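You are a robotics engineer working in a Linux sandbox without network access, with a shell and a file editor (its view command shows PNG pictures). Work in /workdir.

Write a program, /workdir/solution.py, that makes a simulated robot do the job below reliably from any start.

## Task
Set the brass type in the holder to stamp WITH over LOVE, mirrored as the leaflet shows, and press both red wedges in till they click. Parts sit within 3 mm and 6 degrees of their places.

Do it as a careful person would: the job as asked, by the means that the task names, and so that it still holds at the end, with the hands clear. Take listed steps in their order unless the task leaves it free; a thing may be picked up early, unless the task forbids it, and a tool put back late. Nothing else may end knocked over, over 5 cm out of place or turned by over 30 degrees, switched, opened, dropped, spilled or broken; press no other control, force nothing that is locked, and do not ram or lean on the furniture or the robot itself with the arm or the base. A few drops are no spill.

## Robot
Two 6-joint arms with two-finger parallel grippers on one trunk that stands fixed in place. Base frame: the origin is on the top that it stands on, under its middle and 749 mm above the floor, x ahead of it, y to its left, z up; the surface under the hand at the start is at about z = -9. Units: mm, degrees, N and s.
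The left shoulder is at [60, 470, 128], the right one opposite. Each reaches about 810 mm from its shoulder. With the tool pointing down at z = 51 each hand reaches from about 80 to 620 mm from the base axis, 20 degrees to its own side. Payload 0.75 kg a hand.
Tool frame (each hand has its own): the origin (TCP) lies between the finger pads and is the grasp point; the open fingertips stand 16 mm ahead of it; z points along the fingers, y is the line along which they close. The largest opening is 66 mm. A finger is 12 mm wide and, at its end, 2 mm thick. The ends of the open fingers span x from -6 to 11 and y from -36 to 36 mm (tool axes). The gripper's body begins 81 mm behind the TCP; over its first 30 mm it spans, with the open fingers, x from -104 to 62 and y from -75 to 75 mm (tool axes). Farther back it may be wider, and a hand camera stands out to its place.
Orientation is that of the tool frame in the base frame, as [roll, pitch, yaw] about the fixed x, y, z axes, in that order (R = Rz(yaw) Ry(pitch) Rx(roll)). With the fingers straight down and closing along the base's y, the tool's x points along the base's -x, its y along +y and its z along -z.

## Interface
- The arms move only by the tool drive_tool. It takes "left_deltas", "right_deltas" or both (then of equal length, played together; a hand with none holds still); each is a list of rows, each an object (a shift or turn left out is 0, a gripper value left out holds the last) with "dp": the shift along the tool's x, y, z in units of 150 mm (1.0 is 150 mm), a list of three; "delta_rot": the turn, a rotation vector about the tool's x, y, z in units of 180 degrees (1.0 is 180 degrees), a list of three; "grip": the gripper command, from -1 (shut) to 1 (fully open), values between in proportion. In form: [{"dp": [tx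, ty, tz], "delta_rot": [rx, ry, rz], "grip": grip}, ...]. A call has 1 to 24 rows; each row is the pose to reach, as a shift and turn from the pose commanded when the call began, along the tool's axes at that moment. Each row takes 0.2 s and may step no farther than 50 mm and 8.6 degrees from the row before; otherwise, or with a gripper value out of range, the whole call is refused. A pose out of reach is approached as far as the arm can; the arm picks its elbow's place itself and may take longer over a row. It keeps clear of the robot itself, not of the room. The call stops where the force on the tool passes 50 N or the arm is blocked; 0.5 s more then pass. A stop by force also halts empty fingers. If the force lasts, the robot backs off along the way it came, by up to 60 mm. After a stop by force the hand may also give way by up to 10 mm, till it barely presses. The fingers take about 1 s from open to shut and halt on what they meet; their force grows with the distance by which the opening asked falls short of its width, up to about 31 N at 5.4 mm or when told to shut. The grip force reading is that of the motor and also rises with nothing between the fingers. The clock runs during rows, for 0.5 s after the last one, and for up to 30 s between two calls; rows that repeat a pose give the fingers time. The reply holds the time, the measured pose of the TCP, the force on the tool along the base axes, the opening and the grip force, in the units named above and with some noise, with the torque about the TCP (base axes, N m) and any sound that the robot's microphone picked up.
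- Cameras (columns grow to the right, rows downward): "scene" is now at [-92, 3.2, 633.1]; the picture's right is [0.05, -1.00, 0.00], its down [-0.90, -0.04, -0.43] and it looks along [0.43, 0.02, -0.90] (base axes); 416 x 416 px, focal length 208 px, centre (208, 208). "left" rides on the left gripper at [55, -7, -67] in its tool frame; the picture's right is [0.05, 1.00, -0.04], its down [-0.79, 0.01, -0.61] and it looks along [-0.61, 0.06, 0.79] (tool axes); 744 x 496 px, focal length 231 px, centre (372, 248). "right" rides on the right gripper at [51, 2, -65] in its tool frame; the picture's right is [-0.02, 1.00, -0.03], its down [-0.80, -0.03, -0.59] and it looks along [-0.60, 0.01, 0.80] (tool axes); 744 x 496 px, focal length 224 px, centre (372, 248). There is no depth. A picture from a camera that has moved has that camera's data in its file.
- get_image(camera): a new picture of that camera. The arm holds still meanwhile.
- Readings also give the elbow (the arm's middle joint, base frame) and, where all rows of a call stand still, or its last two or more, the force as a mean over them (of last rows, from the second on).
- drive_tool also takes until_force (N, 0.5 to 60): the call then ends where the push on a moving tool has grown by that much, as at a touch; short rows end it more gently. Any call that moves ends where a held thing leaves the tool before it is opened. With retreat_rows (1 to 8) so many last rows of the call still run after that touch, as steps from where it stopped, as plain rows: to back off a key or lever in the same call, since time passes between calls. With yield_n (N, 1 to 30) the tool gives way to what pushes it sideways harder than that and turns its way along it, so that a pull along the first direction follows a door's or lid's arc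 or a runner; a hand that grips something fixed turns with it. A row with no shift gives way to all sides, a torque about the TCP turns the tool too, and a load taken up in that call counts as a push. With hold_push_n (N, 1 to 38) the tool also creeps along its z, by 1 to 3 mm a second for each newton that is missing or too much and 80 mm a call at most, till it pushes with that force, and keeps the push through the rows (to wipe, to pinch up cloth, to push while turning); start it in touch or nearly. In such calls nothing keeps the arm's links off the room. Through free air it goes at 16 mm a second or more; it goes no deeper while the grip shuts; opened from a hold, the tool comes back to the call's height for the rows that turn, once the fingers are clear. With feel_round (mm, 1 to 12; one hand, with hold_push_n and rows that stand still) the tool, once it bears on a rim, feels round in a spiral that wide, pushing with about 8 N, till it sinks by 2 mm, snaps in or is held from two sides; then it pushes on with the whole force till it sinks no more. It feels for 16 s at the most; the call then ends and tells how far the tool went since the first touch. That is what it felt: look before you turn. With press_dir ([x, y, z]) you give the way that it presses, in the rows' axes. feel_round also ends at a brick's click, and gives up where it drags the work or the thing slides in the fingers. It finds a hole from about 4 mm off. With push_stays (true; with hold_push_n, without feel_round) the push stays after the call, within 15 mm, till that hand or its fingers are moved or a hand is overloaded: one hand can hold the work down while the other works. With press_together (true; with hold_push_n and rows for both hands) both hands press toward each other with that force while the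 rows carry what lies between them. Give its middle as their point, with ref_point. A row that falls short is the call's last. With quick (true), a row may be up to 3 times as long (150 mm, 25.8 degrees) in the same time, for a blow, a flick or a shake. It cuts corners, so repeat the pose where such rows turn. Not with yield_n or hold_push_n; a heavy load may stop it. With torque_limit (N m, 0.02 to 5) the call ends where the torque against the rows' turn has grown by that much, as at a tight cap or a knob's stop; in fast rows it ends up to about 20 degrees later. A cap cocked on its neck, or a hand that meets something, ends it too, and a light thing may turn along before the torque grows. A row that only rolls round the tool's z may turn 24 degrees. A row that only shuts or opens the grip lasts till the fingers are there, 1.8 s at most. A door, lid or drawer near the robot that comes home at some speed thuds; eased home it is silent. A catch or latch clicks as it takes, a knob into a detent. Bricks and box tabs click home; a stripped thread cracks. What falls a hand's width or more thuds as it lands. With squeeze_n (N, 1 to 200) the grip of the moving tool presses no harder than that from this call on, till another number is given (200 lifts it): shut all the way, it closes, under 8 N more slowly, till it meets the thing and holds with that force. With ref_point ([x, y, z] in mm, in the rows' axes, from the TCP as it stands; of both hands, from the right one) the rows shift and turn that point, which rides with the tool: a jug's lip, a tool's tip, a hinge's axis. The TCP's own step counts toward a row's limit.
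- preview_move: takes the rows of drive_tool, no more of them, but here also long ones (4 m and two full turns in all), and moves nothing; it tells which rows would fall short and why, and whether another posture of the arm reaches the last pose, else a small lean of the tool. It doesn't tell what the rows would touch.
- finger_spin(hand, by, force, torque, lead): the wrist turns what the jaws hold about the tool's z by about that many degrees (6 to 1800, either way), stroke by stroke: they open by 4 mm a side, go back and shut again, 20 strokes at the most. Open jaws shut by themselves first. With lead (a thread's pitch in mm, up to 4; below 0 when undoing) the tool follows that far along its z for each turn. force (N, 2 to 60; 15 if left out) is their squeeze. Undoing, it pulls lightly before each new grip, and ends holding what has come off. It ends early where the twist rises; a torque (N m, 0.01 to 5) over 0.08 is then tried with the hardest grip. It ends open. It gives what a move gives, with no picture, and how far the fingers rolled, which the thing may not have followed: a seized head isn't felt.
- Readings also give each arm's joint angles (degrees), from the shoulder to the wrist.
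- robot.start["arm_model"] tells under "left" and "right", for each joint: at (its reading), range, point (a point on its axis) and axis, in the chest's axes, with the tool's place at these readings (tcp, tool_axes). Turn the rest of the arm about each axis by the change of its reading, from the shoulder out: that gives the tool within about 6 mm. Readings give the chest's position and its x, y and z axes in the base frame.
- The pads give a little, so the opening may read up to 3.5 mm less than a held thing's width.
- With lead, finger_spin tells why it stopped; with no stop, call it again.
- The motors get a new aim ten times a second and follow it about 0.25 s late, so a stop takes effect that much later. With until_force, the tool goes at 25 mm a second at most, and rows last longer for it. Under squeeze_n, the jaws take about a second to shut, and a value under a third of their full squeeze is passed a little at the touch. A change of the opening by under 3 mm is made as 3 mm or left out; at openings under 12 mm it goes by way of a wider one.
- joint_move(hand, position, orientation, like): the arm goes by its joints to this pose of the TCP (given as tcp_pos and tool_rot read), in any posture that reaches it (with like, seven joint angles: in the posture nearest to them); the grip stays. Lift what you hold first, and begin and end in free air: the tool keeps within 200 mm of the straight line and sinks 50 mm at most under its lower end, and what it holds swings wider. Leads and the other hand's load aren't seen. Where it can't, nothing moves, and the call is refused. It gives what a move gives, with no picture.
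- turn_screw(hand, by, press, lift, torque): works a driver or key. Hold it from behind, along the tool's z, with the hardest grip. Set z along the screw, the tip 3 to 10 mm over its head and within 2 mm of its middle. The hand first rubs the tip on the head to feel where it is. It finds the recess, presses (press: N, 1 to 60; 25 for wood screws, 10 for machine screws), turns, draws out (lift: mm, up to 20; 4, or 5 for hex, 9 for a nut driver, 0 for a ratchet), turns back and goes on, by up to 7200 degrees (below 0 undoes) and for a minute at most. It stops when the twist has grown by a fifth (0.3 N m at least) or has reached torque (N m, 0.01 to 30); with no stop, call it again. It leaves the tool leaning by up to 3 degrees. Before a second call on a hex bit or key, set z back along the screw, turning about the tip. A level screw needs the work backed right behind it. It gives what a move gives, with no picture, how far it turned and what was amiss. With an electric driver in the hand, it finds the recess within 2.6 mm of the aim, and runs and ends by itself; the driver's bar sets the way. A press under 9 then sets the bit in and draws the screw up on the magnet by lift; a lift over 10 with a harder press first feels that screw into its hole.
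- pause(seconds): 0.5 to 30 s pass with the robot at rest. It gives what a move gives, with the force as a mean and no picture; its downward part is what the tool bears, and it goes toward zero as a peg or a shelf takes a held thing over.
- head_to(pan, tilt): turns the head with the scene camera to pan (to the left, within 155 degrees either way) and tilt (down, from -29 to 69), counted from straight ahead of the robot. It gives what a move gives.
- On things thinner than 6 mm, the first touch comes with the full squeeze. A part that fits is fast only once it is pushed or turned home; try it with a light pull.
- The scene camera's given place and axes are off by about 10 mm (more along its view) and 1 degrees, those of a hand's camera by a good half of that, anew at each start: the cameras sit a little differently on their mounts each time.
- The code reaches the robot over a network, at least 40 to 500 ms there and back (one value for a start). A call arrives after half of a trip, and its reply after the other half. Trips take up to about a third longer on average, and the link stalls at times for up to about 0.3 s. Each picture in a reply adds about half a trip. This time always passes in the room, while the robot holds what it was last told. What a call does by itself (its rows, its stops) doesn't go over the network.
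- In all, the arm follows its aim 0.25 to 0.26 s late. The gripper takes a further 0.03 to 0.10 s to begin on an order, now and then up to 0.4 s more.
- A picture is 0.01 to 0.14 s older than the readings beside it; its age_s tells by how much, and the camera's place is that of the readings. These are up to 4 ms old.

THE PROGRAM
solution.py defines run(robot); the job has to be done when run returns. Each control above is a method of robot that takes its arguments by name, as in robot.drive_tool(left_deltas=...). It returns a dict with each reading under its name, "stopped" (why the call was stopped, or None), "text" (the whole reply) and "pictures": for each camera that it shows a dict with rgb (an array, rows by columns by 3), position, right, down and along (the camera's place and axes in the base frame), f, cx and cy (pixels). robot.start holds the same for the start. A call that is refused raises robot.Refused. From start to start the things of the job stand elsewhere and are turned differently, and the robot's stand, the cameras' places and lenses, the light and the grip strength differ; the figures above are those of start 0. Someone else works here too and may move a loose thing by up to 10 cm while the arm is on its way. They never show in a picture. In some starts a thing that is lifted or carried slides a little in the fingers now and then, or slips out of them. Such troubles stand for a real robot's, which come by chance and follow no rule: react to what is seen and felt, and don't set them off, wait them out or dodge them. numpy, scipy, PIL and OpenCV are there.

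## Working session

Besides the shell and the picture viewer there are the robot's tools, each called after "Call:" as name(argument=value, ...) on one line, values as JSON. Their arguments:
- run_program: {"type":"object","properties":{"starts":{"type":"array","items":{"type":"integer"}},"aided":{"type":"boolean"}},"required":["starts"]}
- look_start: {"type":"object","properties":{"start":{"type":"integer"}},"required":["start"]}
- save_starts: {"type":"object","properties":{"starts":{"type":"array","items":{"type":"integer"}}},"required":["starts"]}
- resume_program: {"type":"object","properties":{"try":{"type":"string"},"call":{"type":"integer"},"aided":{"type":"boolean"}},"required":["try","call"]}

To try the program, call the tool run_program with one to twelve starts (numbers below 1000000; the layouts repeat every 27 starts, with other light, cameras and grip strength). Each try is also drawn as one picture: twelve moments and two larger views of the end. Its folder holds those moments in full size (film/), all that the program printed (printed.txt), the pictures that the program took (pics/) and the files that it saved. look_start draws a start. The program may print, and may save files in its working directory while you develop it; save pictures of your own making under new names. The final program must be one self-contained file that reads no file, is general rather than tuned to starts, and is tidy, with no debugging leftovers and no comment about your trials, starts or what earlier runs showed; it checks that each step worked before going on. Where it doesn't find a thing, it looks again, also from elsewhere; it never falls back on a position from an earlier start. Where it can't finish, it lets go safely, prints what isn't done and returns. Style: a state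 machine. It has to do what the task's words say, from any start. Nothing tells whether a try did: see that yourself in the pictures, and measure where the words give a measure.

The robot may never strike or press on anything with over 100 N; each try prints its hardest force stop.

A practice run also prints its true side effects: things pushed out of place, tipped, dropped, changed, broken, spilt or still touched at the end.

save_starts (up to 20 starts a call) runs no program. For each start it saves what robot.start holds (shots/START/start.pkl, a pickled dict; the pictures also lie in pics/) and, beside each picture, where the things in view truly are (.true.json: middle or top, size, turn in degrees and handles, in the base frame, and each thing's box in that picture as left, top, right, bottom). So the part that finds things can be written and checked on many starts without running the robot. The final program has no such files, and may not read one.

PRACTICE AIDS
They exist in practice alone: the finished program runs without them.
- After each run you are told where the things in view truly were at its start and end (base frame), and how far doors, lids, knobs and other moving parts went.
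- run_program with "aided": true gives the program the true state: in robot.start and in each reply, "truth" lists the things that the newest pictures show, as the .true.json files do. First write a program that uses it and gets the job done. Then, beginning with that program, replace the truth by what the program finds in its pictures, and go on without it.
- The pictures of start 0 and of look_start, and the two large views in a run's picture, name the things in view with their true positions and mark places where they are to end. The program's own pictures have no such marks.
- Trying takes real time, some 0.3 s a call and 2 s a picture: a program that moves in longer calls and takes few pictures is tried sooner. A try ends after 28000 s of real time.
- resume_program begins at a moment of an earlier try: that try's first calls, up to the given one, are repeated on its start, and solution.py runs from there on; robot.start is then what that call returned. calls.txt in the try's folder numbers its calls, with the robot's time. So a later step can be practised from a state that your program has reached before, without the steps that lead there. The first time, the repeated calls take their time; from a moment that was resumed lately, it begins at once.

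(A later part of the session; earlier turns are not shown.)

View /tmp/m1.png

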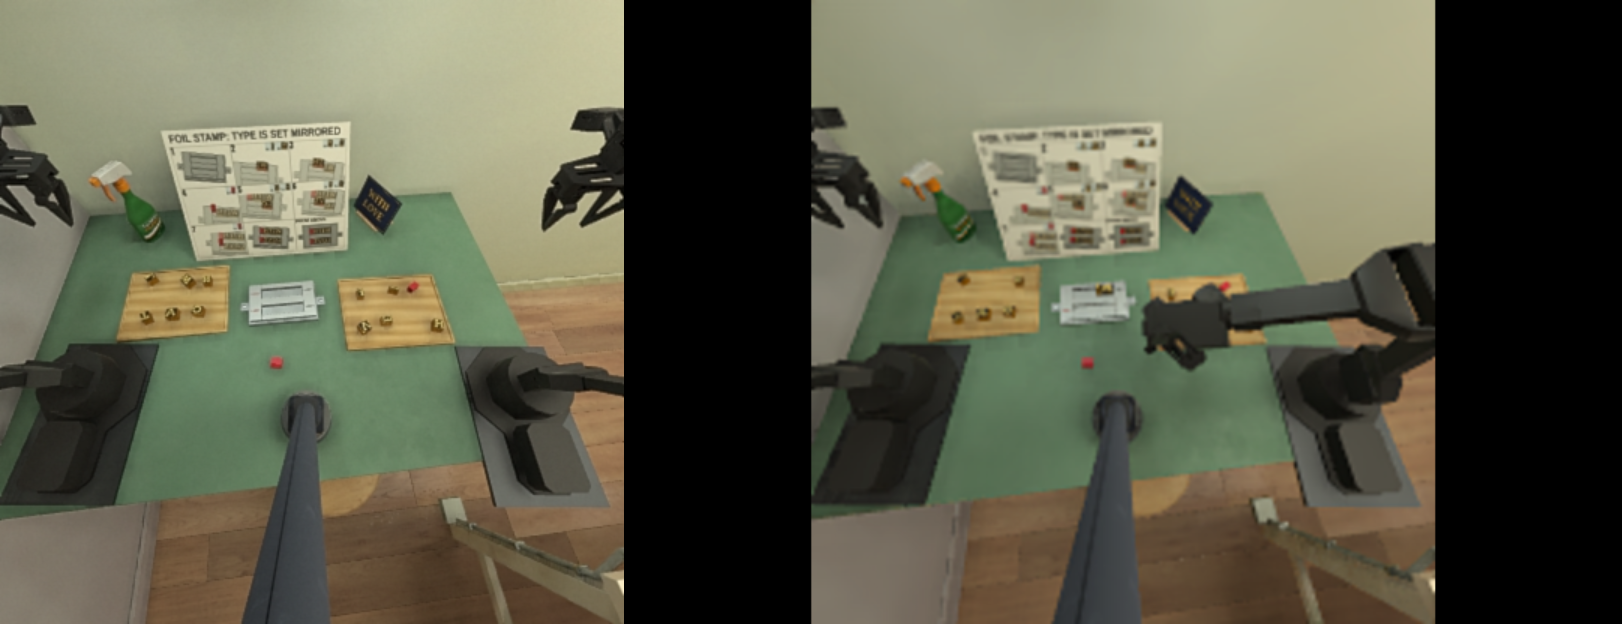

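```bash
cd /workdir && ls && wc -l src/*.py && cat src/70_job.py
```

```text
build.py
dev
pics
runs
shots
solution.py
src
start0
v
    20 src/00_head.py
   106 src/10_geometry.py
    48 src/15_kinematics.py
   214 src/20_tracking.py
   179 src/30_models.py
   186 src/40_detection.py
    95 src/42_examine.py
    94 src/45_overview.py
   213 src/50_arm.py
   104 src/55_calibration.py
   112 src/60_room.py
   215 src/65_planning.py
   551 src/70_job.py
  2137 total

# ------------------------------------------------------------------------------------- the job

LINES = (("W", "I", "T", "H", WEDGE), ("L", "O", "V", "E", WEDGE))
PARKED = {"left": pointing_down((285, 450, 270)), "right": pointing_down((285, -450, 270))}
REACH_UP_HIGH = 430.0
SETBACKS_A_PART, PICKS_A_PART = 10, 16

# Heights over the channel's floor. A part is set right down before it is let go, so that it can't bounce.
ENTERED, SET_DOWN = 3.0, 0.5
WAY_IN = (27.0, 13.0, ENTERED)


class State(Enum):
    CLEAR_VIEW = auto()
    OVERVIEW = auto()
    CALIBRATE = auto()
    SURVEY = auto()
    CHOOSE = auto()
    SEARCH = auto()
    INSPECT = auto()
    EXAMINE = auto()
    PLAN = auto()
    PICK = auto()
    PUT_DOWN = auto()
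    INSERT = auto()
    CHECK_SLOT = auto()
    PRESS = auto()
    CHECK_LINE = auto()
    CHECK_ALL = auto()
    RECOVER = auto()
    LET_GO = auto()
    RETREAT = auto()
    DONE = auto()


@dataclass(eq=False)
class Slot:
    """A place in a holder of scale 1, and the part as last seen there, in the holder's frame."""
    name: str
    line: int
    place: np.ndarray
    part: Part = None
    locked: bool = False
    picks: int = 0

    @property
    def done(self):
        return self.part is not None and (self.locked or self.name != WEDGE)

    @property
    def slack(self):
        """How far the part stands off its place, toward the end of its line."""
        return max(self.place[0] * self.part.scale - self.part.frame[0, 3], 0)


def empty_slots():
    slots = []
    for line, (names, y) in enumerate(zip(LINES, (LINE_OFFSET, -LINE_OFFSET)), 1):
        edge = CHANNEL_LENGTH / 2
        for name in names:
            slots.append(Slot(name, line, np.array([edge - WIDTHS[name] / 2, y, 0])))
            edge -= WIDTHS[name]
        slots[-1].place[0] -= (edge + CHANNEL_LENGTH / 2) / 2
    return slots


def around(yaw):
    return yaw + np.arange(-45, 46, 15)


class Job:
    """The state machine. Each state is the method of its name, and returns the next state."""

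    def __init__(self, robot):
        self.robot = robot
        self.arms = [Arm(robot, side) for side in ("left", "right")]
        self.arms[0].other, self.arms[1].other = self.arms[::-1]
        self.slots = empty_slots()
        self.loose, self.to_search, self.dismissed, self.failed, self.blocked = [], [], [], [], []
        self.setbacks, self.calibrated, self.in_doubt = 0, False, False
        self.calibration = self.room = self.arm = self.slot = self.part = self.transfer = self.in_hand = None

    # What is where.

    def placed(self, without=None):
        parts = [slot.part for slot in self.slots if slot.part not in (None, without)]
        return [part.at(self.calibration.holder @ part.frame) for part in parts]

    def parts(self, without=None):
        return [part for part in self.loose if part is not without] + self.placed(without)

    def neighbour(self, step):
        """The slot before (-1) or after (1) the one at hand in its line, if a part sits in it."""
        other = self.slots[(self.slots.index(self.slot) + step) % len(self.slots)]
        return other if other.line == self.slot.line and other.part is not None else None

    def seat_for(self, frame):
        """How a part that is turned about like this sits in the slot at hand, in the holder's frame."""
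        turn = np.round(self.calibration.holder[:3, :3].T @ frame[:3, :3])
        return pose(self.slot.place * self.calibration.scale, turn)

    def holder_solids(self, margin=0.0):
        return [solid.at(self.calibration.holder, margin, self.calibration.scale) for solid in holder_model().solids]

    def lay_out(self, without=None):
        self.room.lay_out(self.calibration.table, self.holder_solids() + [part.solid() for part in self.parts(without)])

    def covers(self, view, point, without=None):
        """The solids that may hide a thing at this point, in the camera's frame."""
        solids = [part.solid(0.7) for part in self.parts(without) if norm(part.middle - point) < 90]
        if norm(self.calibration.holder[:3, 3] - point) < 150:
            solids += self.holder_solids(0.3)
        return [solid.at(inverse(view.pose)) for solid in solids]

    def sight_holder(self, view):
        covers = [part.solid(1.0).at(inverse(view.pose)) for part in self.parts()]
        return self.calibration.sight_holder(self.arm, view, covers)

    def holder_in(self, view):
        """The holder's pose as this view shows it; if too little of it shows, as calibrated."""
        seen = self.sight_holder(view)
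        return self.calibration.holder if seen is None else seen

    def grounds_at(self, spot):
        """The heights at which a part may rest near this spot."""
        holder, scale = self.calibration.holder, self.calibration.scale
        grounds = [self.room.ground_at(spot)]
        if self.on_holder(spot):
            grounds += [holder[2, 3] + height * scale for height in (0, CHANNEL_DEPTH, TYPE_HEIGHT)]
        return grounds

    def on_holder(self, spot):
        return np.all(np.abs(apply(inverse(self.calibration.holder), spot)[:2]) < (100, 70))

    def scan(self, view, centre, radius):
        """Brings the list of loose parts round a point up to date, and gives those seen now."""
        scale = self.calibration.scale
        found = upright_letters(view, centre, scale, radius + 20)
        for patch in unexplained(view, WEDGE, [part for part in self.placed() if part.name == WEDGE]):
            spot = view.on_plane(patch.mean(0), centre[2] + 12)
            if norm(spot[:2] - centre[:2]) < radius:
                covers = [solid.at(inverse(view.pose)) for solid in self.holder_solids(0.3) if self.on_holder(spot)]
                fits = [resting_wedge(view, scale, patch.mean(0), ground, covers) for ground in self.grounds_at(spot)]
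                wedge = max(fits, key=lambda each: each.score)
                if wedge.score > 0.7:
                    found.append(wedge)
        seen = []
        for part in found:
            note("found", part.name, part.score, part.middle, part.ground, part.frame[:3, 2], yaw_of(part.frame) / DEG)  #dev
            part = grounded(view, part, min(self.grounds_at(part.middle), key=lambda ground: abs(ground - part.ground)))
            known = [old for old in self.parts() if norm(old.middle - part.middle) < 15]
            if all(old in self.loose and part.score > min(old.score - 0.05, SURE) for old in known):
                if part.score >= SURE:
                    known += [old for old in self.loose if old.name == part.name != WEDGE]
                self.loose = [old for old in self.loose if old not in known] + [part]
                seen.append(part)
        return seen

    def lose_part(self, place):
        """Forgets where the part at hand is, and notes where to look for it first."""
        self.loose = [part for part in self.loose if part is not self.part]
        self.to_search = [(place[:2], yaw) for yaw in (0, 120, -120)] + self.usual_places()
        self.in_hand, self.dismissed = None, []

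    def take_back(self, slot):
        """Counts the part in a slot as lying loose there, to be looked at and set anew."""
        self.loose.append(Part(slot.name, self.calibration.holder @ slot.part.frame, slot.part.scale, 0.1))
        slot.part = None

    def usual_places(self):
        places = [tray.mean(0) for tray in self.room.trays] + [self.calibration.holder[:2, 3]]
        if self.slot.name == WEDGE:
            places = [spot + self.room.shift for spot in self.room.overview.red_spots] + places
        table = box((330, 160, 480), (0, 200, -200, 400, -400), (0,))[:, :2]
        return [(place, yaw) for yaw in (80, -80) for place in (*places, *table)]

    # Moves that several states share.

    def travel(self, arm, goal, speed=170.0, grip=None):
        if self.arm not in (None, arm):
            self.travel(self.arm, PARKED[self.arm.side], grip=WIDE_OPEN)
        self.arm = arm
        self.lay_out(self.part)
        arm.fall_in_step()
        arm.follow(plan_path(self.room, arm, goal), speed, grip)

    def look_at(self, arms, point, distance, **choices):
        self.travel(*plan_look(self.room, arms, point, distance, **choices), grip=WIDE_OPEN)
        return self.arm.look()

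    def look_over(self, place, distance, radius, **choices):
        centre = np.r_[place[:2], self.room.ground_at(place)]
        view = self.look_at(self.arms, centre, distance, **choices)
        return view, self.scan(view, centre, radius)

    def track_part(self, search=0):
        view, part = self.arm.look(), self.part
        covers = self.covers(view, part.middle, part)
        seen = fit_part(view, part, in_camera(view, spread(3, (1, 1, 4))), covers, search=search)
        note("track", seen.score, difference(seen.frame, part.frame) / spread(1, 1), "ground", seen.ground)  #dev
        if seen.score < (0.45 if part.tumbled else 0.68):
            raise Setback(f"the {part.name} is no longer where it was")
        part.frame = seen.frame

    def see_in_hand(self):
        """Checks that the part is still held, and how. Gives the view, or None if that isn't clear from it."""
        arm, part = self.arm, self.part
        if arm.opening < 0.6 * part.size.min():
            raise Setback(f"the {part.name} has slipped out of the fingers")
        view = arm.look()
        part.frame = arm.hand @ self.in_hand
        seen = held_part(view, part, arm.hand, self.covers(view, part.middle, part))
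        if seen.score < (0.45 if part.name == WEDGE else 0.55):
            return None
        part.frame, self.in_hand = seen.frame, inverse(arm.hand) @ seen.frame
        return view

    def release(self):
        """Opens the fingers and draws them off so that neither of them rubs along the part."""
        arm, held_at = self.arm, self.arm.hand
        self.part.frame, self.in_hand = held_at @ self.in_hand, None
        arm.set_grip(arm.opening + GRIP_PLAY)
        if norm(difference(arm.hand, held_at)[:3]) > 1.5:
            note("SETBACK minor: shift at release", difference(arm.hand, held_at)[:3])  #dev
            arm.go(shifted(held_at, 2 * UP), 20, touching=True)
        arm.go(held_at @ pose(-HOVER * UP))

    def views_of_holder(self):
        """Views from one side after another, each with the holder's pose as it shows it."""
        for yaw in (0, 120, -120):
            view = self.look_at(self.arms, self.calibration.holder[:3, 3], 150, yaws=around(yaw), slant=5)
            yield view, self.holder_in(view)

    def seen_in_slot(self, view, holder, slot, part):
        """A part as the view shows it if it sits in this slot, else None; both in the holder's frame."""
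        expected = part.at(holder @ part.frame)
        if unit(view.pose[:3, 3] - expected.middle)[2] < 0.55:
            return None
        covers = self.covers(view, expected.middle, slot.part or self.part)
        seen = fit_part(view, expected, in_camera(view, spread(2, 2)), covers, search=3)
        height, tilt = seen.frame[2, 3] - holder[2, 3], norm(difference(seen.frame, expected.frame)[3:])
        position = apply(inverse(holder), grounded(view, seen, holder[2, 3]).middle) - UP * part.size / 2
        off = position - slot.place * part.scale
        note("SET", seen.name, seen.score, off, height, tilt / DEG)  #dev
        least_score, most_height, most_tilt = (0.7, 8, 10 * DEG) if slot.name == WEDGE else (0.8, 3.5, 5 * DEG)
        if seen.score < least_score or norm(off[:2]) > 3.5 or height > most_height or tilt > most_tilt:
            return None
        return Part(part.name, pose(position, part.frame[:3, :3]), part.scale)

    def not_seated(self, slots):
        """Those of these slots in which no view shows the part that was put there."""
        for view, holder in self.views_of_holder():
            slots = [slot for slot in slots if self.seen_in_slot(view, holder, slot, slot.part) is None]
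            if not slots:
                break
        return slots

    # The states.

    def clear_view(self):
        """Parks both arms where they hide least of the table."""
        for arm in self.arms:
            arm.fall_in_step()
            start, shoulder, goal = arm.hand[:3, 3], SHOULDERS[arm.side][:2], PARKED[arm.side][:3, 3]
            x, y = shoulder + unit(start[:2] - shoulder) * min(norm(start[:2] - shoulder), REACH_UP_HIGH)
            top = max(start[2], 290)
            arm.follow([pointing_down(point) for point in ((x, y, top), (goal[0], y, top), goal)])
        return State.OVERVIEW

    def overview(self):
        """Maps the table with the head camera."""
        self.robot.head_to(pan=8 * np.sin(2 * self.setbacks), tilt=62 - 3 * (self.setbacks % 3))
        overview = Overview(View(self.robot.get_image(camera="scene")["pictures"]["scene"]))
        self.calibration = Calibration(self.arms, overview.holder)
        self.room = Room(overview, np.zeros(2))
        note("overview", overview.holder, [tray.mean(0) for tray in overview.trays], overview.red_spots, overview.sides)  #dev
        return State.CALIBRATE

    def calibrate(self):
        """Has each hand's camera look at the holder from several sides."""
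        for arm, inward in zip(self.arms, (-60, 60)):
            sightings = 0
            for yaw, slant in ((0, 10), (80, 10), (0, 35), (-80, 10), (160, 10), (40, 25), (-40, 25)):
                if sightings < 4:
                    view = self.look_at([arm], self.calibration.holder[:3, 3], 170 if sightings else 220,
                                        yaws=around(inward + yaw), slant=slant)
                    sightings += self.sight_holder(view) is not None
            if sightings < 3:
                raise Setback("the holder isn't found")
            self.room = Room(self.room.overview, self.calibration.holder[:2, 3] - self.room.overview.holder)
        self.calibrated = True
        return State.SURVEY

    def survey(self):
        """Reads the letters on the trays and finds the wedges."""
        for tray in sorted(self.room.trays, key=lambda corners: corners[:, 1].mean()):
            for yaw in (0, 180):
                self.look_over(tray.mean(0), 200, 150, yaws=around(yaw))
        for spot in self.room.overview.red_spots:
            wedges = [part for part in self.loose if part.name == WEDGE]
            if len(wedges) < 2 and all(norm(wedge.middle[:2] - spot - self.room.shift) > 50 for wedge in wedges):
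                self.look_over(spot + self.room.shift, 180, 70)
        return State.CHOOSE

    def choose(self):
        """Takes the next open slot, and a part for it."""
        open_slots = [slot for slot in self.slots if not slot.done]
        if not open_slots:
            return State.CHECK_ALL
        if self.in_doubt:
            return State.CHECK_LINE
        slot, self.transfer = open_slots[0], None
        if slot is not self.slot:
            self.slot, self.setbacks, self.failed, self.dismissed = slot, 0, [], []
            self.to_search = self.usual_places()
            for arm in self.arms:
                arm.clicked = False
        if slot.part is not None:
            return State.PRESS
        parts = [part for part in self.loose if part.name == slot.name]
        if len(parts) < sum(each.name == slot.name for each in open_slots) and self.to_search:
            return State.SEARCH
        if not parts:
            print(f"The {slot.name} isn't to be found.")
            return State.RETREAT
        self.part = max(parts, key=lambda part: part.score + 0.1 * part.frame[2, 2] + self.on_holder(part.middle))
        return State.INSPECT

    def search(self):
        """Looks for a missing part in the next likely place. A mere patch of its colour scores below 0."""
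        (place, yaw), name = self.to_search.pop(0), self.slot.name
        with suppress(NoView):
            view, _ = self.look_over(place, 210, 160, yaws=around(yaw), slant=25)
            known = [part for part in self.parts() if part.score > 0.8 or part.name == name]
            for spot in stray_spots(view, name, known, self.calibration.table + 20):
                note("stray", spot)  #dev
                away = norm(spot[:2] - place)
                if away < 160 and all(norm(spot - other) > 30 for other in self.dismissed):
                    self.loose.append(Part(name, pose(spot - 12 * UP), self.calibration.scale, -away / 1000))
        return State.CHOOSE

    def inspect(self):
        """Looks at the part from close by, since it may have been moved."""
        part = self.part
        choices = dict(yaws=around(110 * self.setbacks)) if self.setbacks else {}
        _, seen = self.look_over(part.middle, 150, 110, slant=15, **choices)
        same = [each for each in seen if each.name == part.name and norm(each.middle - part.middle) < 45]
        if same:
            self.part = min(same, key=lambda each: norm(each.middle - part.middle))
            self.loose = [each for each in self.loose if each is not part]
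            return State.PLAN if self.part.score >= SURE else State.EXAMINE
        moved = any(each.name == part.name != WEDGE or norm(each.middle - part.middle) < 15
                    for each in seen if each.score >= SURE)
        return State.CHOOSE if moved else State.EXAMINE

    def examine(self):
        """Looks from all round at a part that doesn't stand as expected."""
        guess, views = self.part, []
        for yaw in range(-144, 145, 72):
            with suppress(NoView):
                views.append(self.look_at([self.arm], guess.middle, 140, yaws=(yaw - 15, yaw, yaw + 15), slant=42))
        self.loose = [part for part in self.loose if part is not guess and norm(part.middle - guess.middle) > 15]
        near = [part for part in self.parts() if part.score >= SURE and norm(part.middle - guess.middle) < 80]
        solids = [part.solid(0.7) for part in near] + self.holder_solids(0.3) * int(self.on_holder(guess.middle))
        self.part = found = examine(views, solids, guess) if views else None
        note("examined", len(views), *(() if self.part is None else (self.part.score, self.part.middle, self.part.frame[:3, 2])))  #dev
        if found is None or found.score < 0.55 or any(norm(part.middle - found.middle) < 12 for part in near):
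            self.dismissed.append(guess.middle)
            self.to_search.insert(0, (guess.middle[:2], 120 * len(self.dismissed)))
            return State.CHOOSE
        found.score = min(found.score, SURE - 0.01)
        self.loose.append(found)
        return State.PLAN

    def plan(self):
        """Chooses arm and grasp, and whether the part has to be put down on the way."""
        self.slot.picks += 1
        if self.slot.picks > PICKS_A_PART:
            print(f"The {self.slot.name} can't be brought to its place.")
            return State.RETREAT
        self.loose = [part for part in self.loose if part.score > 0]
        self.lay_out(self.part)
        goal = self.calibration.holder @ pose(self.slot.place * self.calibration.scale + ENTERED * UP)
        self.transfer = plan_transfer(self.room, self.arms, self.part, goal, self.failed, self.blocked)
        return State.PICK

    def pick(self):
        """Steers the fingers round the part, grips it and lifts it."""
        arm, grasp, part = self.transfer.arm, self.transfer.grasp, self.part
        span = span_of(part, grasp)
        self.travel(arm, part.frame @ grasp @ pose(-HOVER * UP), grip=span + GRIP_PLAY)
        for back, search in ((17, 5), (0, 0)):
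            self.track_part(search)
            arm.go(part.frame @ grasp @ pose(-back * UP))
        self.track_part()
        off = difference(inverse(part.frame @ grasp) @ arm.hand, np.eye(4))
        note("at grasp", off / spread(1, 1), arm.opening)  #dev
        self.blocked.append(grasp[:3, 1])
        if norm(off[:3]) > 3.5:
            raise Setback(f"the fingers didn't get round the {part.name}")
        arm.set_grip(0)
        note("closed", arm.opening, span, arm.reply[f"{arm.side}_gripper_force"])  #dev
        if not -4 < arm.opening - span < (3.5 if part.tumbled else 1.5):
            raise Setback(f"the fingers didn't close on the {part.name}")
        self.in_hand, self.blocked = inverse(grasp @ nudged(np.eye(4), off * (1, 0, 1, 0, 1, 0))), []
        arm.go(shifted(arm.hand, 30 * UP))
        self.see_in_hand()
        return State.INSERT if self.transfer.final else State.PUT_DOWN

    def put_down(self):
        """Sets the part on the table, to be gripped anew."""
        arm, target = self.arm, self.transfer.target
        self.travel(arm, shifted(target, 20 * UP) @ inverse(self.in_hand), 100)
        self.see_in_hand()
        arm.go(shifted(target, 0.5 * UP) @ inverse(self.in_hand), 40, touching=True)
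        self.release()
        return State.CHOOSE

    def insert(self):
        """Lowers the part into its channel with some play, and slides it up to its neighbour."""
        arm, slot, holder, seat = self.arm, self.slot, self.calibration.holder, self.seat_for(self.transfer.target)
        ahead, behind = self.neighbour(-1), self.neighbour(1)
        hemmed_in = slot.name == WEDGE or behind is not None
        slack = sum(each.slack for each in (ahead, behind) if each is not None)
        aside = slack / 2 if hemmed_in else slack + 3.0

        def hand_for(aside, height):
            return holder @ shifted(seat, (-aside, 0, height)) @ inverse(self.in_hand)

        self.travel(arm, hand_for(aside, 36), 100)
        heights, catches = list(WAY_IN), 0
        while heights:
            view, height = self.see_in_hand(), heights.pop(0)
            cost = self.room.cost(arm, [hand_for(aside, ENTERED)], arm.opening)[0]
            if view is None or cost > self.transfer.cost + 15:
                raise Setback(f"the {slot.name} sits oddly in the fingers")
            holder = self.holder_in(view)
            note("over slot", difference(inverse(holder) @ arm.hand @ self.in_hand, seat) / spread(1, 1))  #dev
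            arm.go(hand_for(aside, height), 40, touching=height == ENTERED)
            if arm.hand[2, 3] > hand_for(aside, height)[2, 3] + 4:
                heights, catches = list(WAY_IN), catches + 1
                note("SETBACK minor: caught", slot.name, height)  #dev
            if catches == 3:
                self.in_doubt = True
                raise Setback(f"the {slot.name} catches on something on its way in")
        note("down", difference(inverse(holder) @ arm.hand @ self.in_hand, seat) / spread(1, 1))  #dev
        arm.go(hand_for(aside if hemmed_in else -1.0, SET_DOWN), 20, touching=True)
        note("slid", difference(inverse(holder) @ arm.hand @ self.in_hand, seat) / spread(1, 1))  #dev
        self.release()
        self.part.frame = holder @ seat
        return State.CHECK_SLOT

    def check_slot(self):
        """Checks that the part sits in its slot."""
        view, slot, part = self.arm.look(), self.slot, self.part
        seated = part.at(self.seat_for(part.frame))
        for view, holder in itertools.chain([(view, self.holder_in(view))], self.views_of_holder()):
            slot.part = self.seen_in_slot(view, holder, slot, seated)
            if slot.part is not None:
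                self.loose.remove(part)
                return State.CHOOSE
        self.lose_part(part.middle)
        raise Setback(f"the {slot.name} doesn't sit in its place")

    def press(self):
        """Presses the wedge in with the shut fingers till it clicks."""
        slot, holder = self.slot, self.calibration.holder
        top = apply(slot.part.frame, UP * slot.part.size)
        self.lay_out(slot.part)
        arm, hand = plan_press(self.room, self.arms, apply(holder, top))
        self.travel(arm, shifted(hand, 25 * UP), grip=0)
        hand = pose(apply(self.holder_in(arm.look()), top), hand[:3, :3])
        arm.go(shifted(hand, 8 * UP), 40)
        arm.go(shifted(hand, -UP), 20, touching=True)
        arm.press_down()
        arm.go(shifted(arm.hand, HOVER * UP))
        slot.locked = any(each.clicked for each in self.arms)
        if slot.locked:
            return State.CHOOSE
        if self.setbacks % 2:
            self.take_back(slot)
            self.in_doubt = True
        raise Setback(f"the wedge of line {slot.line} didn't click")

    def check_line(self):
        """After trouble in a line, marks what doesn't sit in its place there to be set anew."""
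        filled = [slot for slot in self.slots if slot.line == self.slot.line and slot.part is not None]
        for slot in self.not_seated(filled):
            self.take_back(slot)
        self.in_doubt = False
        return State.CHOOSE

    def check_all(self):
        """Checks both finished lines."""
        for slot in self.not_seated(self.slots):
            slot.part = None
        return State.RETREAT

    def recover(self):
        """After a setback, frees the hand and lifts it."""
        arm = self.arm
        if arm is None:
            return State.CLEAR_VIEW if self.setbacks < SETBACKS_A_PART else State.DONE
        if self.transfer is not None:
            self.failed.append(self.transfer)
        if self.in_hand is not None and arm.opening < 0.6 * self.part.size.min():
            self.lose_part(arm.hand[:3, 3])
        elif arm.stopped:
            arm.back_off()
        if self.in_hand is None and arm.grip == 0 and arm.opening > 4:
            arm.set_grip(arm.opening + GRIP_PLAY)
        arm.go(shifted(arm.hand, max(self.calibration.table + TRAVEL_HEIGHT - arm.hand[2, 3], 10) * UP), touching=True)
        if self.setbacks >= SETBACKS_A_PART:
            return State.RETREAT if self.in_hand is None else State.LET_GO
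        if self.in_hand is not None:
            self.transfer = plan_put_down(self.room, arm, self.part.at(arm.hand @ self.in_hand))
            return State.PUT_DOWN
        if not self.calibrated:
            self.travel(arm, PARKED[arm.side])
            return State.OVERVIEW
        return State.CHOOSE

    def let_go(self):
        """Sets the part down on whatever lies under it."""
        part = self.part.at(self.arm.hand @ self.in_hand)
        self.arm.go(shifted(self.arm.hand, (self.room.height_at(part.middle) - part.ground) * UP), 40, touching=True)
        self.release()
        return State.RETREAT

    def retreat(self):
        """Takes the hand clear of the work."""
        if self.arm is not None:
            self.travel(self.arm, PARKED[self.arm.side], grip=WIDE_OPEN)
        return State.DONE


def run(robot):
    job, state = Job(robot), State.CLEAR_VIEW
    while state is not State.DONE:
        note("STATE", state.name)  #dev
        try:
            state = getattr(job, state.name.lower())()
        except (Setback, robot.Refused, ValueError, cv2.error) as setback:
            print(f"{state.name}: {setback}")
            note("SETBACK", setback)  #dev
            job.setbacks += 1
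            state = State.RECOVER if job.setbacks < SETBACKS_A_PART + 4 else State.DONE
    for slot in job.slots:
        if not slot.done:
            print(f"Not done: the {slot.name} of line {slot.line}.")
```

```bash
cd /workdir && cat src/00_head.py src/42_examine.py src/60_room.py; cat dev/x_stress.py dev/ed.py build.py
```

```text
"""Sets the brass type WITH over LOVE in the holder and locks both lines with their wedges.

Lengths are in mm and poses are 4 x 4 matrices. The arms' readings are too rough for this job,
so every grasp and every insertion is steered by the hand's camera, which sees the fingers,
the part and the holder in one picture.
"""
import itertools
import re
from contextlib import suppress
from dataclasses import dataclass, field
from enum import Enum, auto
from functools import cached_property, lru_cache

import cv2
import numpy as np
from numpy.lib.stride_tricks import sliding_window_view
from scipy.ndimage import distance_transform_edt, gaussian_filter
from scipy.spatial import ConvexHull
from scipy.spatial.transform import Rotation, Slerp


# ------------------------------------------------- finding a part in any pose, from several views

BOX_TURNS = Rotation.create_group("O").as_matrix().round()


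def stray_spots(view, name, known, height):
    """Where the picture shows a part-sized patch of a part's colour that no known part explains."""
    spots = []
    for patch in unexplained(view, name, known):
        outline = view.on_plane(cv2.convexHull(patch.astype(np.int32))[:, 0], height)
        if 80 < cv2.contourArea(outline[:, :2].astype(np.float32)) < 3000:
            spots.append(view.on_plane(patch.mean(0), height))
    return spots


def tinted_middle(views, name, spot, solids):
    """The place near a spot, outside the solids, that most views show in a part's colour."""
    points = box(*[np.arange(-36, 37, 3)] * 3) + spot
    votes = np.mean([sample(tinted(view, name), view.project(apply(inverse(view.pose), points))[None])[0]
                     for view in views], 0) ** 4
    for solid in solids:
        votes *= np.max(points @ solid.normals.T + solid.offsets, 1) > 1
    return points[gaussian_filter(votes.reshape(25, 25, 25), 2.5, mode="constant").argmax()]


def edge_frames(views, name, spot, count):
    """The rotations whose axes run best along the edges of a part near this spot."""
    planes, weights = [], []
    for view in views:
        pixels = np.argwhere(cv2.dilate(tinted(view, name), np.ones((5, 5), np.uint8)))[:, ::-1]
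        pixels = pixels[norm(np.cross(unit(view.rays(pixels)), spot - view.pose[:3, 3])) < 25]
        for layer in (RED if name == WEDGE else BRASS, CREASE):
            slopes = view.slopes(layer, 1.2)[pixels[:, 1], pixels[:, 0]]
            planes.append(unit(np.cross(view.rays(pixels), view.rays(pixels + unit(slopes[:, ::-1] * (1, -1))))))
            weights.append((norm(slopes) - 0.35).clip(0))
    planes, weights = np.concatenate(planes), np.concatenate(weights)
    planes, weights = planes[weights > 0].astype(np.float32), weights[weights > 0].astype(np.float32)
    turns = Rotation.from_rotvec(box(*[np.arange(-45, 46, 6)] * 3) * DEG).as_matrix()
    along = np.array([np.exp(-(turn.T.astype(np.float32) @ planes.T / 0.07) ** 2) @ weights for turn in turns])
    scores, found = np.sqrt(along).sum(1), []
    for _ in range(count):
        found.append(turns[scores.argmax()])
        scores[np.einsum("aij,bij->ab", turns, found[-1] @ BOX_TURNS).max(1) > 1 + 2 * np.cos(14 * DEG)] = 0
    return found


def turned(part, middle, rotation):
    """The part with this rotation and the middle of its body there."""
    return part.at(pose(middle - rotation[:, 2] * BODY_HEIGHT * part.scale / 2, rotation))


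def black_on_face(view, part, covers):
    """How many more black spots a letter shows on its face than on its plain sides."""
    grid = box(*[np.linspace(-1, 1, 9)] * 3)
    grid = grid[np.sum(np.abs(grid) == 1, 1) == 1]
    frame = inverse(view.pose) @ part.frame
    points = apply(frame, (grid + UP) * (WIDTHS[part.name], BODY_DEPTH, BODY_HEIGHT) * part.scale / 2)
    seen = view.shows(points, covers) & (np.sum(np.trunc(grid) @ frame[:3, :3].T * unit(points), 1) < -0.25)
    _, green, blue = sample(view.rgb, view.project(points)[None])[0].T
    return np.where(grid[:, 2] == 1, 1, -1) @ (seen & (green < 60) & (green < 1.45 * blue + 3))


def fit_in_views(views, covers, part):
    """The part drawn on to several pictures. Its score falls where they disagree, and rises
    where they show its black face on the right side."""
    for _ in range(3):
        fits = [fit_part(view, part, in_camera(view, spread(0.7, 2)), hiding, (4, 2.5, 2))
                for view, hiding in zip(views, covers)]
        steps = np.array([difference(fit.frame, part.frame) for fit in fits])
        scores = np.array([fit.score for fit in fits])
        step = np.average(steps, 0, scores.clip(0.05) ** 4)
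        part = part.at(nudged(part.frame, step))
    part.score = np.mean(scores * np.exp(-np.sum(((steps - step) / spread(8, 15)) ** 2, 1)))
    if part.name != WEDGE:
        part.score += 0.2 * np.tanh(sum(map(black_on_face, views, fits, covers)) / 25)
    return part


def examine(views, solids, guess):
    """The part that lies somehow near a guessed place, with solids that may hide it."""
    covers = [[solid.at(inverse(view.pose)) for solid in solids] for view in views]
    spot, shifts = tinted_middle(views, guess.name, guess.middle, solids), box(*[np.arange(-12, 13, 2)] * 3)
    placed = []
    for frame in edge_frames(views, guess.name, spot, 5):
        for order in itertools.permutations(range(3)):
            part = turned(guess, spot, frame[:, order] * np.linalg.det(frame[:, order]))
            scores = sum(edge_scores(view, block_model(part.name), inverse(view.pose) @ part.frame, part.scale,
                                     shifts @ view.pose[:3, :3], hiding, 2.0) for view, hiding in zip(views, covers))
            placed.append((scores.max(), spot + shifts[scores.argmax()], part.frame[:3, :3]))
    fits = [fit_in_views(views, covers, turned(guess, middle, rotation * flip))
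            for _, middle, rotation in sorted(placed, key=lambda each: -each[0])[:10]
            for flip in ((1, 1, 1), (1, -1, -1), (-1, 1, -1), (-1, -1, 1))[:2 if guess.name in REVERSIBLE else 4]]
    record("examined", fits=[(f.name, f.frame, f.score) for f in fits])  #dev
    return max(fits, key=lambda fit: fit.score)

# ------------------------------------------------------------------------ room for the hands

RELIEF_CORNER, RELIEF_SHAPE = np.array([-50.0, -620.0]), (750, 1240)
SPACE_CELL = 10.0
OUT_OF_THE_QUESTION = 40.0
ROBOT_HALF_WIDTH = 575.0

# By its readings, the robot keeps this point ahead of its wrist so far from a drum round the foot of its arm.
GUARDED_POINT, GUARD_GAP, GUARD_DRUM = np.array([-6.6, 0.0, 152.7]), 58.0, 100.0


@lru_cache(None)
def hand_points(opening):
    """Points on the fingers' ends, on the hand's underside, and all over the hand."""
    def fingers(heights, count):
        return np.concatenate([box(np.linspace(-5 - min(0.36 * up, 25), 5 + min(0.25 * up, 20), count),
                                   np.outer((1, -1), opening / 2 + np.array([min(0.1 * up, 5), 2 + 0.42 * up])).ravel(),
                                   (-up,)) for up in heights])

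    underside = np.r_[fingers((40, 60, 80), 3), box((44, 62), (-12, 12), (-75, -105)),
                      box((-32, 32), np.linspace(-75, 75, 8), (-97,)),
                      box((-60, -85, -110), (-28, -9, 9, 28), (-106,)), box((-113,), (-28, -9, 9, 28), (-130, -165))]
    whole = np.r_[fingers((0, 20), 2), underside, box((-32, 32), (-75, 0, 75), (-130,)),
                  box((-30, 30), (-30, 30), (-165, -205, -245))]
    return fingers((0, 4, 8, 13, 19, 27), 4), underside, whole


class Room:
    """What stands in the arms' way: a relief of the low things, the distance to tall ones, and
    the walls that may stand at the table's sides."""

    def __init__(self, overview, shift):
        self.overview, self.shift = overview, shift
        self.trays = [tray + shift for tray in overview.trays]
        self.walls = np.maximum(overview.sides + shift[1] * np.array([1, -1]) - 20, ROBOT_HALF_WIDTH)
        ground = MAP_POINTS[::2, ::2]
        heights = np.where(norm(ground) < 40, 500.0, 0.0)
        for shoulder in SHOULDERS.values():
            heights[norm(ground - shoulder[:2]) < 45] = 150
        cells = np.round((overview.columns[:, :2] + shift - MAP_CORNER) / SPACE_CELL).astype(int)
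        np.maximum.at(heights, tuple(np.clip(cells, 0, np.array(heights.shape) - 1).T), overview.columns[:, 2])
        self.space = distance_transform_edt(heights[..., None] <= np.arange(0, 520, SPACE_CELL)) * SPACE_CELL
        self.lay_out(-5.0, [])

    def lay_out(self, table, solids):
        """Builds the relief anew from the table's height and the solids that are on it."""
        def raise_to(relief, outline, height):
            cells = cv2.convexHull(np.round(outline[:, :2] - RELIEF_CORNER)[:, ::-1].astype(np.int32))
            cv2.fillConvexPoly(relief, cells, float(height))

        fine, rims = np.full((2, *RELIEF_SHAPE), table, np.float32)
        plates = [box((-45, 165), (side * 365, side * ROBOT_HALF_WIDTH), (22,)) for side in (1, -1)]
        plates.append(box((-55, 55), (-55, 55), (15,)))
        for corners in sorted(plates + [solid.corners for solid in solids], key=lambda corners: corners[:, 2].max()):
            raise_to(fine, corners, corners[:, 2].max())
        for tray in self.trays:
            raise_to(rims, tray, table + TRAY_RIM)
        self.table = table
        self.coarse = cv2.dilate(np.maximum(fine, rims), np.ones((23, 23), np.uint8))
        self.fine = cv2.dilate(np.where(fine > table + 1, fine, fine - 4), np.ones((3, 3), np.uint8))

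    def ground_at(self, spot):
        depths = [cv2.pointPolygonTest(tray.astype(np.float32), (spot[0], spot[1]), True) for tray in self.trays]
        return self.table + TRAY_FLOOR * np.clip(0.5 + max(depths, default=-np.inf) / 40, 0, 1)

    def height_at(self, spot):
        return look_up(self.coarse, RELIEF_CORNER, 1, spot[:2])

    def clearance(self, points):
        return look_up(self.space, np.r_[MAP_CORNER, 0], SPACE_CELL, points)

    def cost(self, arm, hands, opening):
        """How awkward each of these poses is for an arm: 0 where it has reach and room to spare."""
        hands = np.asarray(hands)
        joints = arm.joints_at(hands)
        spare = np.minimum(joints - JOINT_LIMITS[:, 0], JOINT_LIMITS[:, 1] - joints) / DEG
        spare[:, 2] = np.minimum(spare[:, 2], (joints[:, 2] - ELBOW_CRANK) / DEG - 14)
        spare[:, 4] = np.minimum(spare[:, 4], joints[:, 4] / DEG - 12)
        cost = np.sum((18 - spare).clip(0) ** 2 / 100 + OUT_OF_THE_QUESTION * (spare < 3), 1) + 0.02 * joints[:, 5] ** 2
        near = cost < OUT_OF_THE_QUESTION
        if not near.any():
            return cost
        hands, joints = hands[near], joints[near]
        fingers, underside, whole = (points @ hands[:, :3, :3].transpose(0, 2, 1) + hands[:, None, :3, 3]
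                                     for points in hand_points(round(opening)))
        for relief, points, margin in ((self.fine, fingers, 0.5), (self.coarse, underside, 8.0)):
            sunk = (look_up(relief, RELIEF_CORNER, 1, points[..., :2]) + margin - points[..., 2]).max(1).clip(0)
            cost[near] += sunk * (0.5 + 0.15 * sunk)
        elbows, elbow_backs = (SHOULDERS[arm.side] + UPPER_ARM * np.c_[
            np.sin(upper) * np.cos(joints[:, 0]), np.sin(upper) * np.sin(joints[:, 0]), np.cos(upper)]
            for upper in (joints[:, 1] + ELBOW_CRANK, joints[:, 1] - 6 * DEG))
        wrists = hands[:, :3, 3] - hands[:, :3, 2] * (HAND_LENGTH + FINGERTIPS[2, 3])
        forearms = wrists[:, None] + np.linspace(0, 1, 9)[:, None] * (elbows - wrists)[:, None]
        clearance = np.minimum(self.clearance(whole).min(1), self.clearance(forearms).min(1) - 30)
        across = np.c_[whole[..., 1], elbow_backs[:, 1]]
        to_wall = np.minimum(self.walls[0] - across, self.walls[1] + across).min(1)
        forearm = Rotation.from_euler("ZY", np.c_[joints[:, 0], joints[:, 1] + joints[:, 2]])
        guarded = elbows + forearm.apply(FOREARM * UP + Rotation.from_euler("ZYZ", joints[:, 3:]).apply(GUARDED_POINT))
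        beyond = np.c_[norm(guarded[:, :2] - SHOULDERS[arm.side][:2]), guarded[:, 2]] - GUARD_DRUM
        to_guard = norm(beyond.clip(0)) - GUARD_GAP
        for gap, wanted, give in ((clearance, 50, 20), (to_wall, 40, 13), (to_guard, 30, 14)):
            cost[near] += ((wanted - gap).clip(0) / give) ** 4 + OUT_OF_THE_QUESTION * (gap <= 0)
        return cost

    def free_spots(self):
        """Places on the bare table where a part can be put down."""
        bare = reshaped(self.overview.bare, (cv2.MORPH_CLOSE, 45), (cv2.MORPH_ERODE, 85))[::2, ::2]
        spots = np.insert(MAP_POINTS[::2, ::2][bare] + self.shift, 2, self.table, 1)
        around = spots[:, None, :2] + box((-25, 0, 25), (-25, 0, 25), (0,))[:, :2]
        flat = look_up(self.coarse, RELIEF_CORNER, 1, around).max(1) < self.table + 1
        return spots[flat & (self.clearance(spots + 100 * UP) > 85) & (spots[:, 0] > 80)]
_send, _RNG = Arm.send, []
def _stress(self, orders, **options):
    if not _RNG: _RNG.append(np.random.default_rng(int(abs(self.tool[0, 3]) * 1000)))
    rng = _RNG[0]
    moving = norm(orders[-1] - orders[0]) > 0.01
    if self.grip == 0 and self.opening > 8 and moving and self.opening < 32 and rng.random() < 0.008 * len(orders):
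        k = int(rng.integers(3, len(orders)))
        if not _send(self, orders[:k - 2]): return False
        self.grip = 40.0; _send(self, orders[k - 2:k + 1])
        up = self.joints_at(shifted(self.hand, 22 * UP)) - self.joints
        self.grip = 40.0; _send(self, [self.order + up * s for s in (0.3, 0.7, 1)])
        self.grip = 0.0; _send(self, [self.order] * 4)
        self.stopped = "test drop"; note("DROPPED at", self.hand[:3, 3])
        return False
    return _send(self, orders, **options)
Arm.send = _stress
def edit(p,*pairs):
    p='/workdir/'+p;s=open(p).read()
    for a,b in pairs:
        assert s.count(a)==1,(p,a,s.count(a));s=s.replace(a,b)
    open(p,'w').write(s)
def between(p,a,b,new):
    p='/workdir/'+p;s=open(p).read();i=s.index(a);j=len(s) if b is None else s.index(b,i+1)
    open(p,'w').write(s[:i]+new+s[j:])
import glob,sys,re
# usage: build.py final | build.py dev [extra.py]
text="\n\n\n".join(open(f).read().strip("\n") for f in sorted(glob.glob('/workdir/src/*.py')))+"\n"
text=re.sub(r"^# -+ (.*)$",lambda m:"# "+(" "+m.group(1)).rjust(108,"-"),text,flags=re.M)
if sys.argv[1]=='final':
    text="".join(l for l in text.splitlines(True) if not l.rstrip().endswith('#dev'))
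else:
    for f in sys.argv[2:]: text+="\n\n"+open(f).read()
    text+=open('/workdir/dev/devtail.py').read()
text=re.sub(r"\n{4,}","\n\n\n",text)
compile(text,'solution.py','exec');open('/workdir/solution.py','w').write(text);print(len(text.splitlines()),'lines')
```

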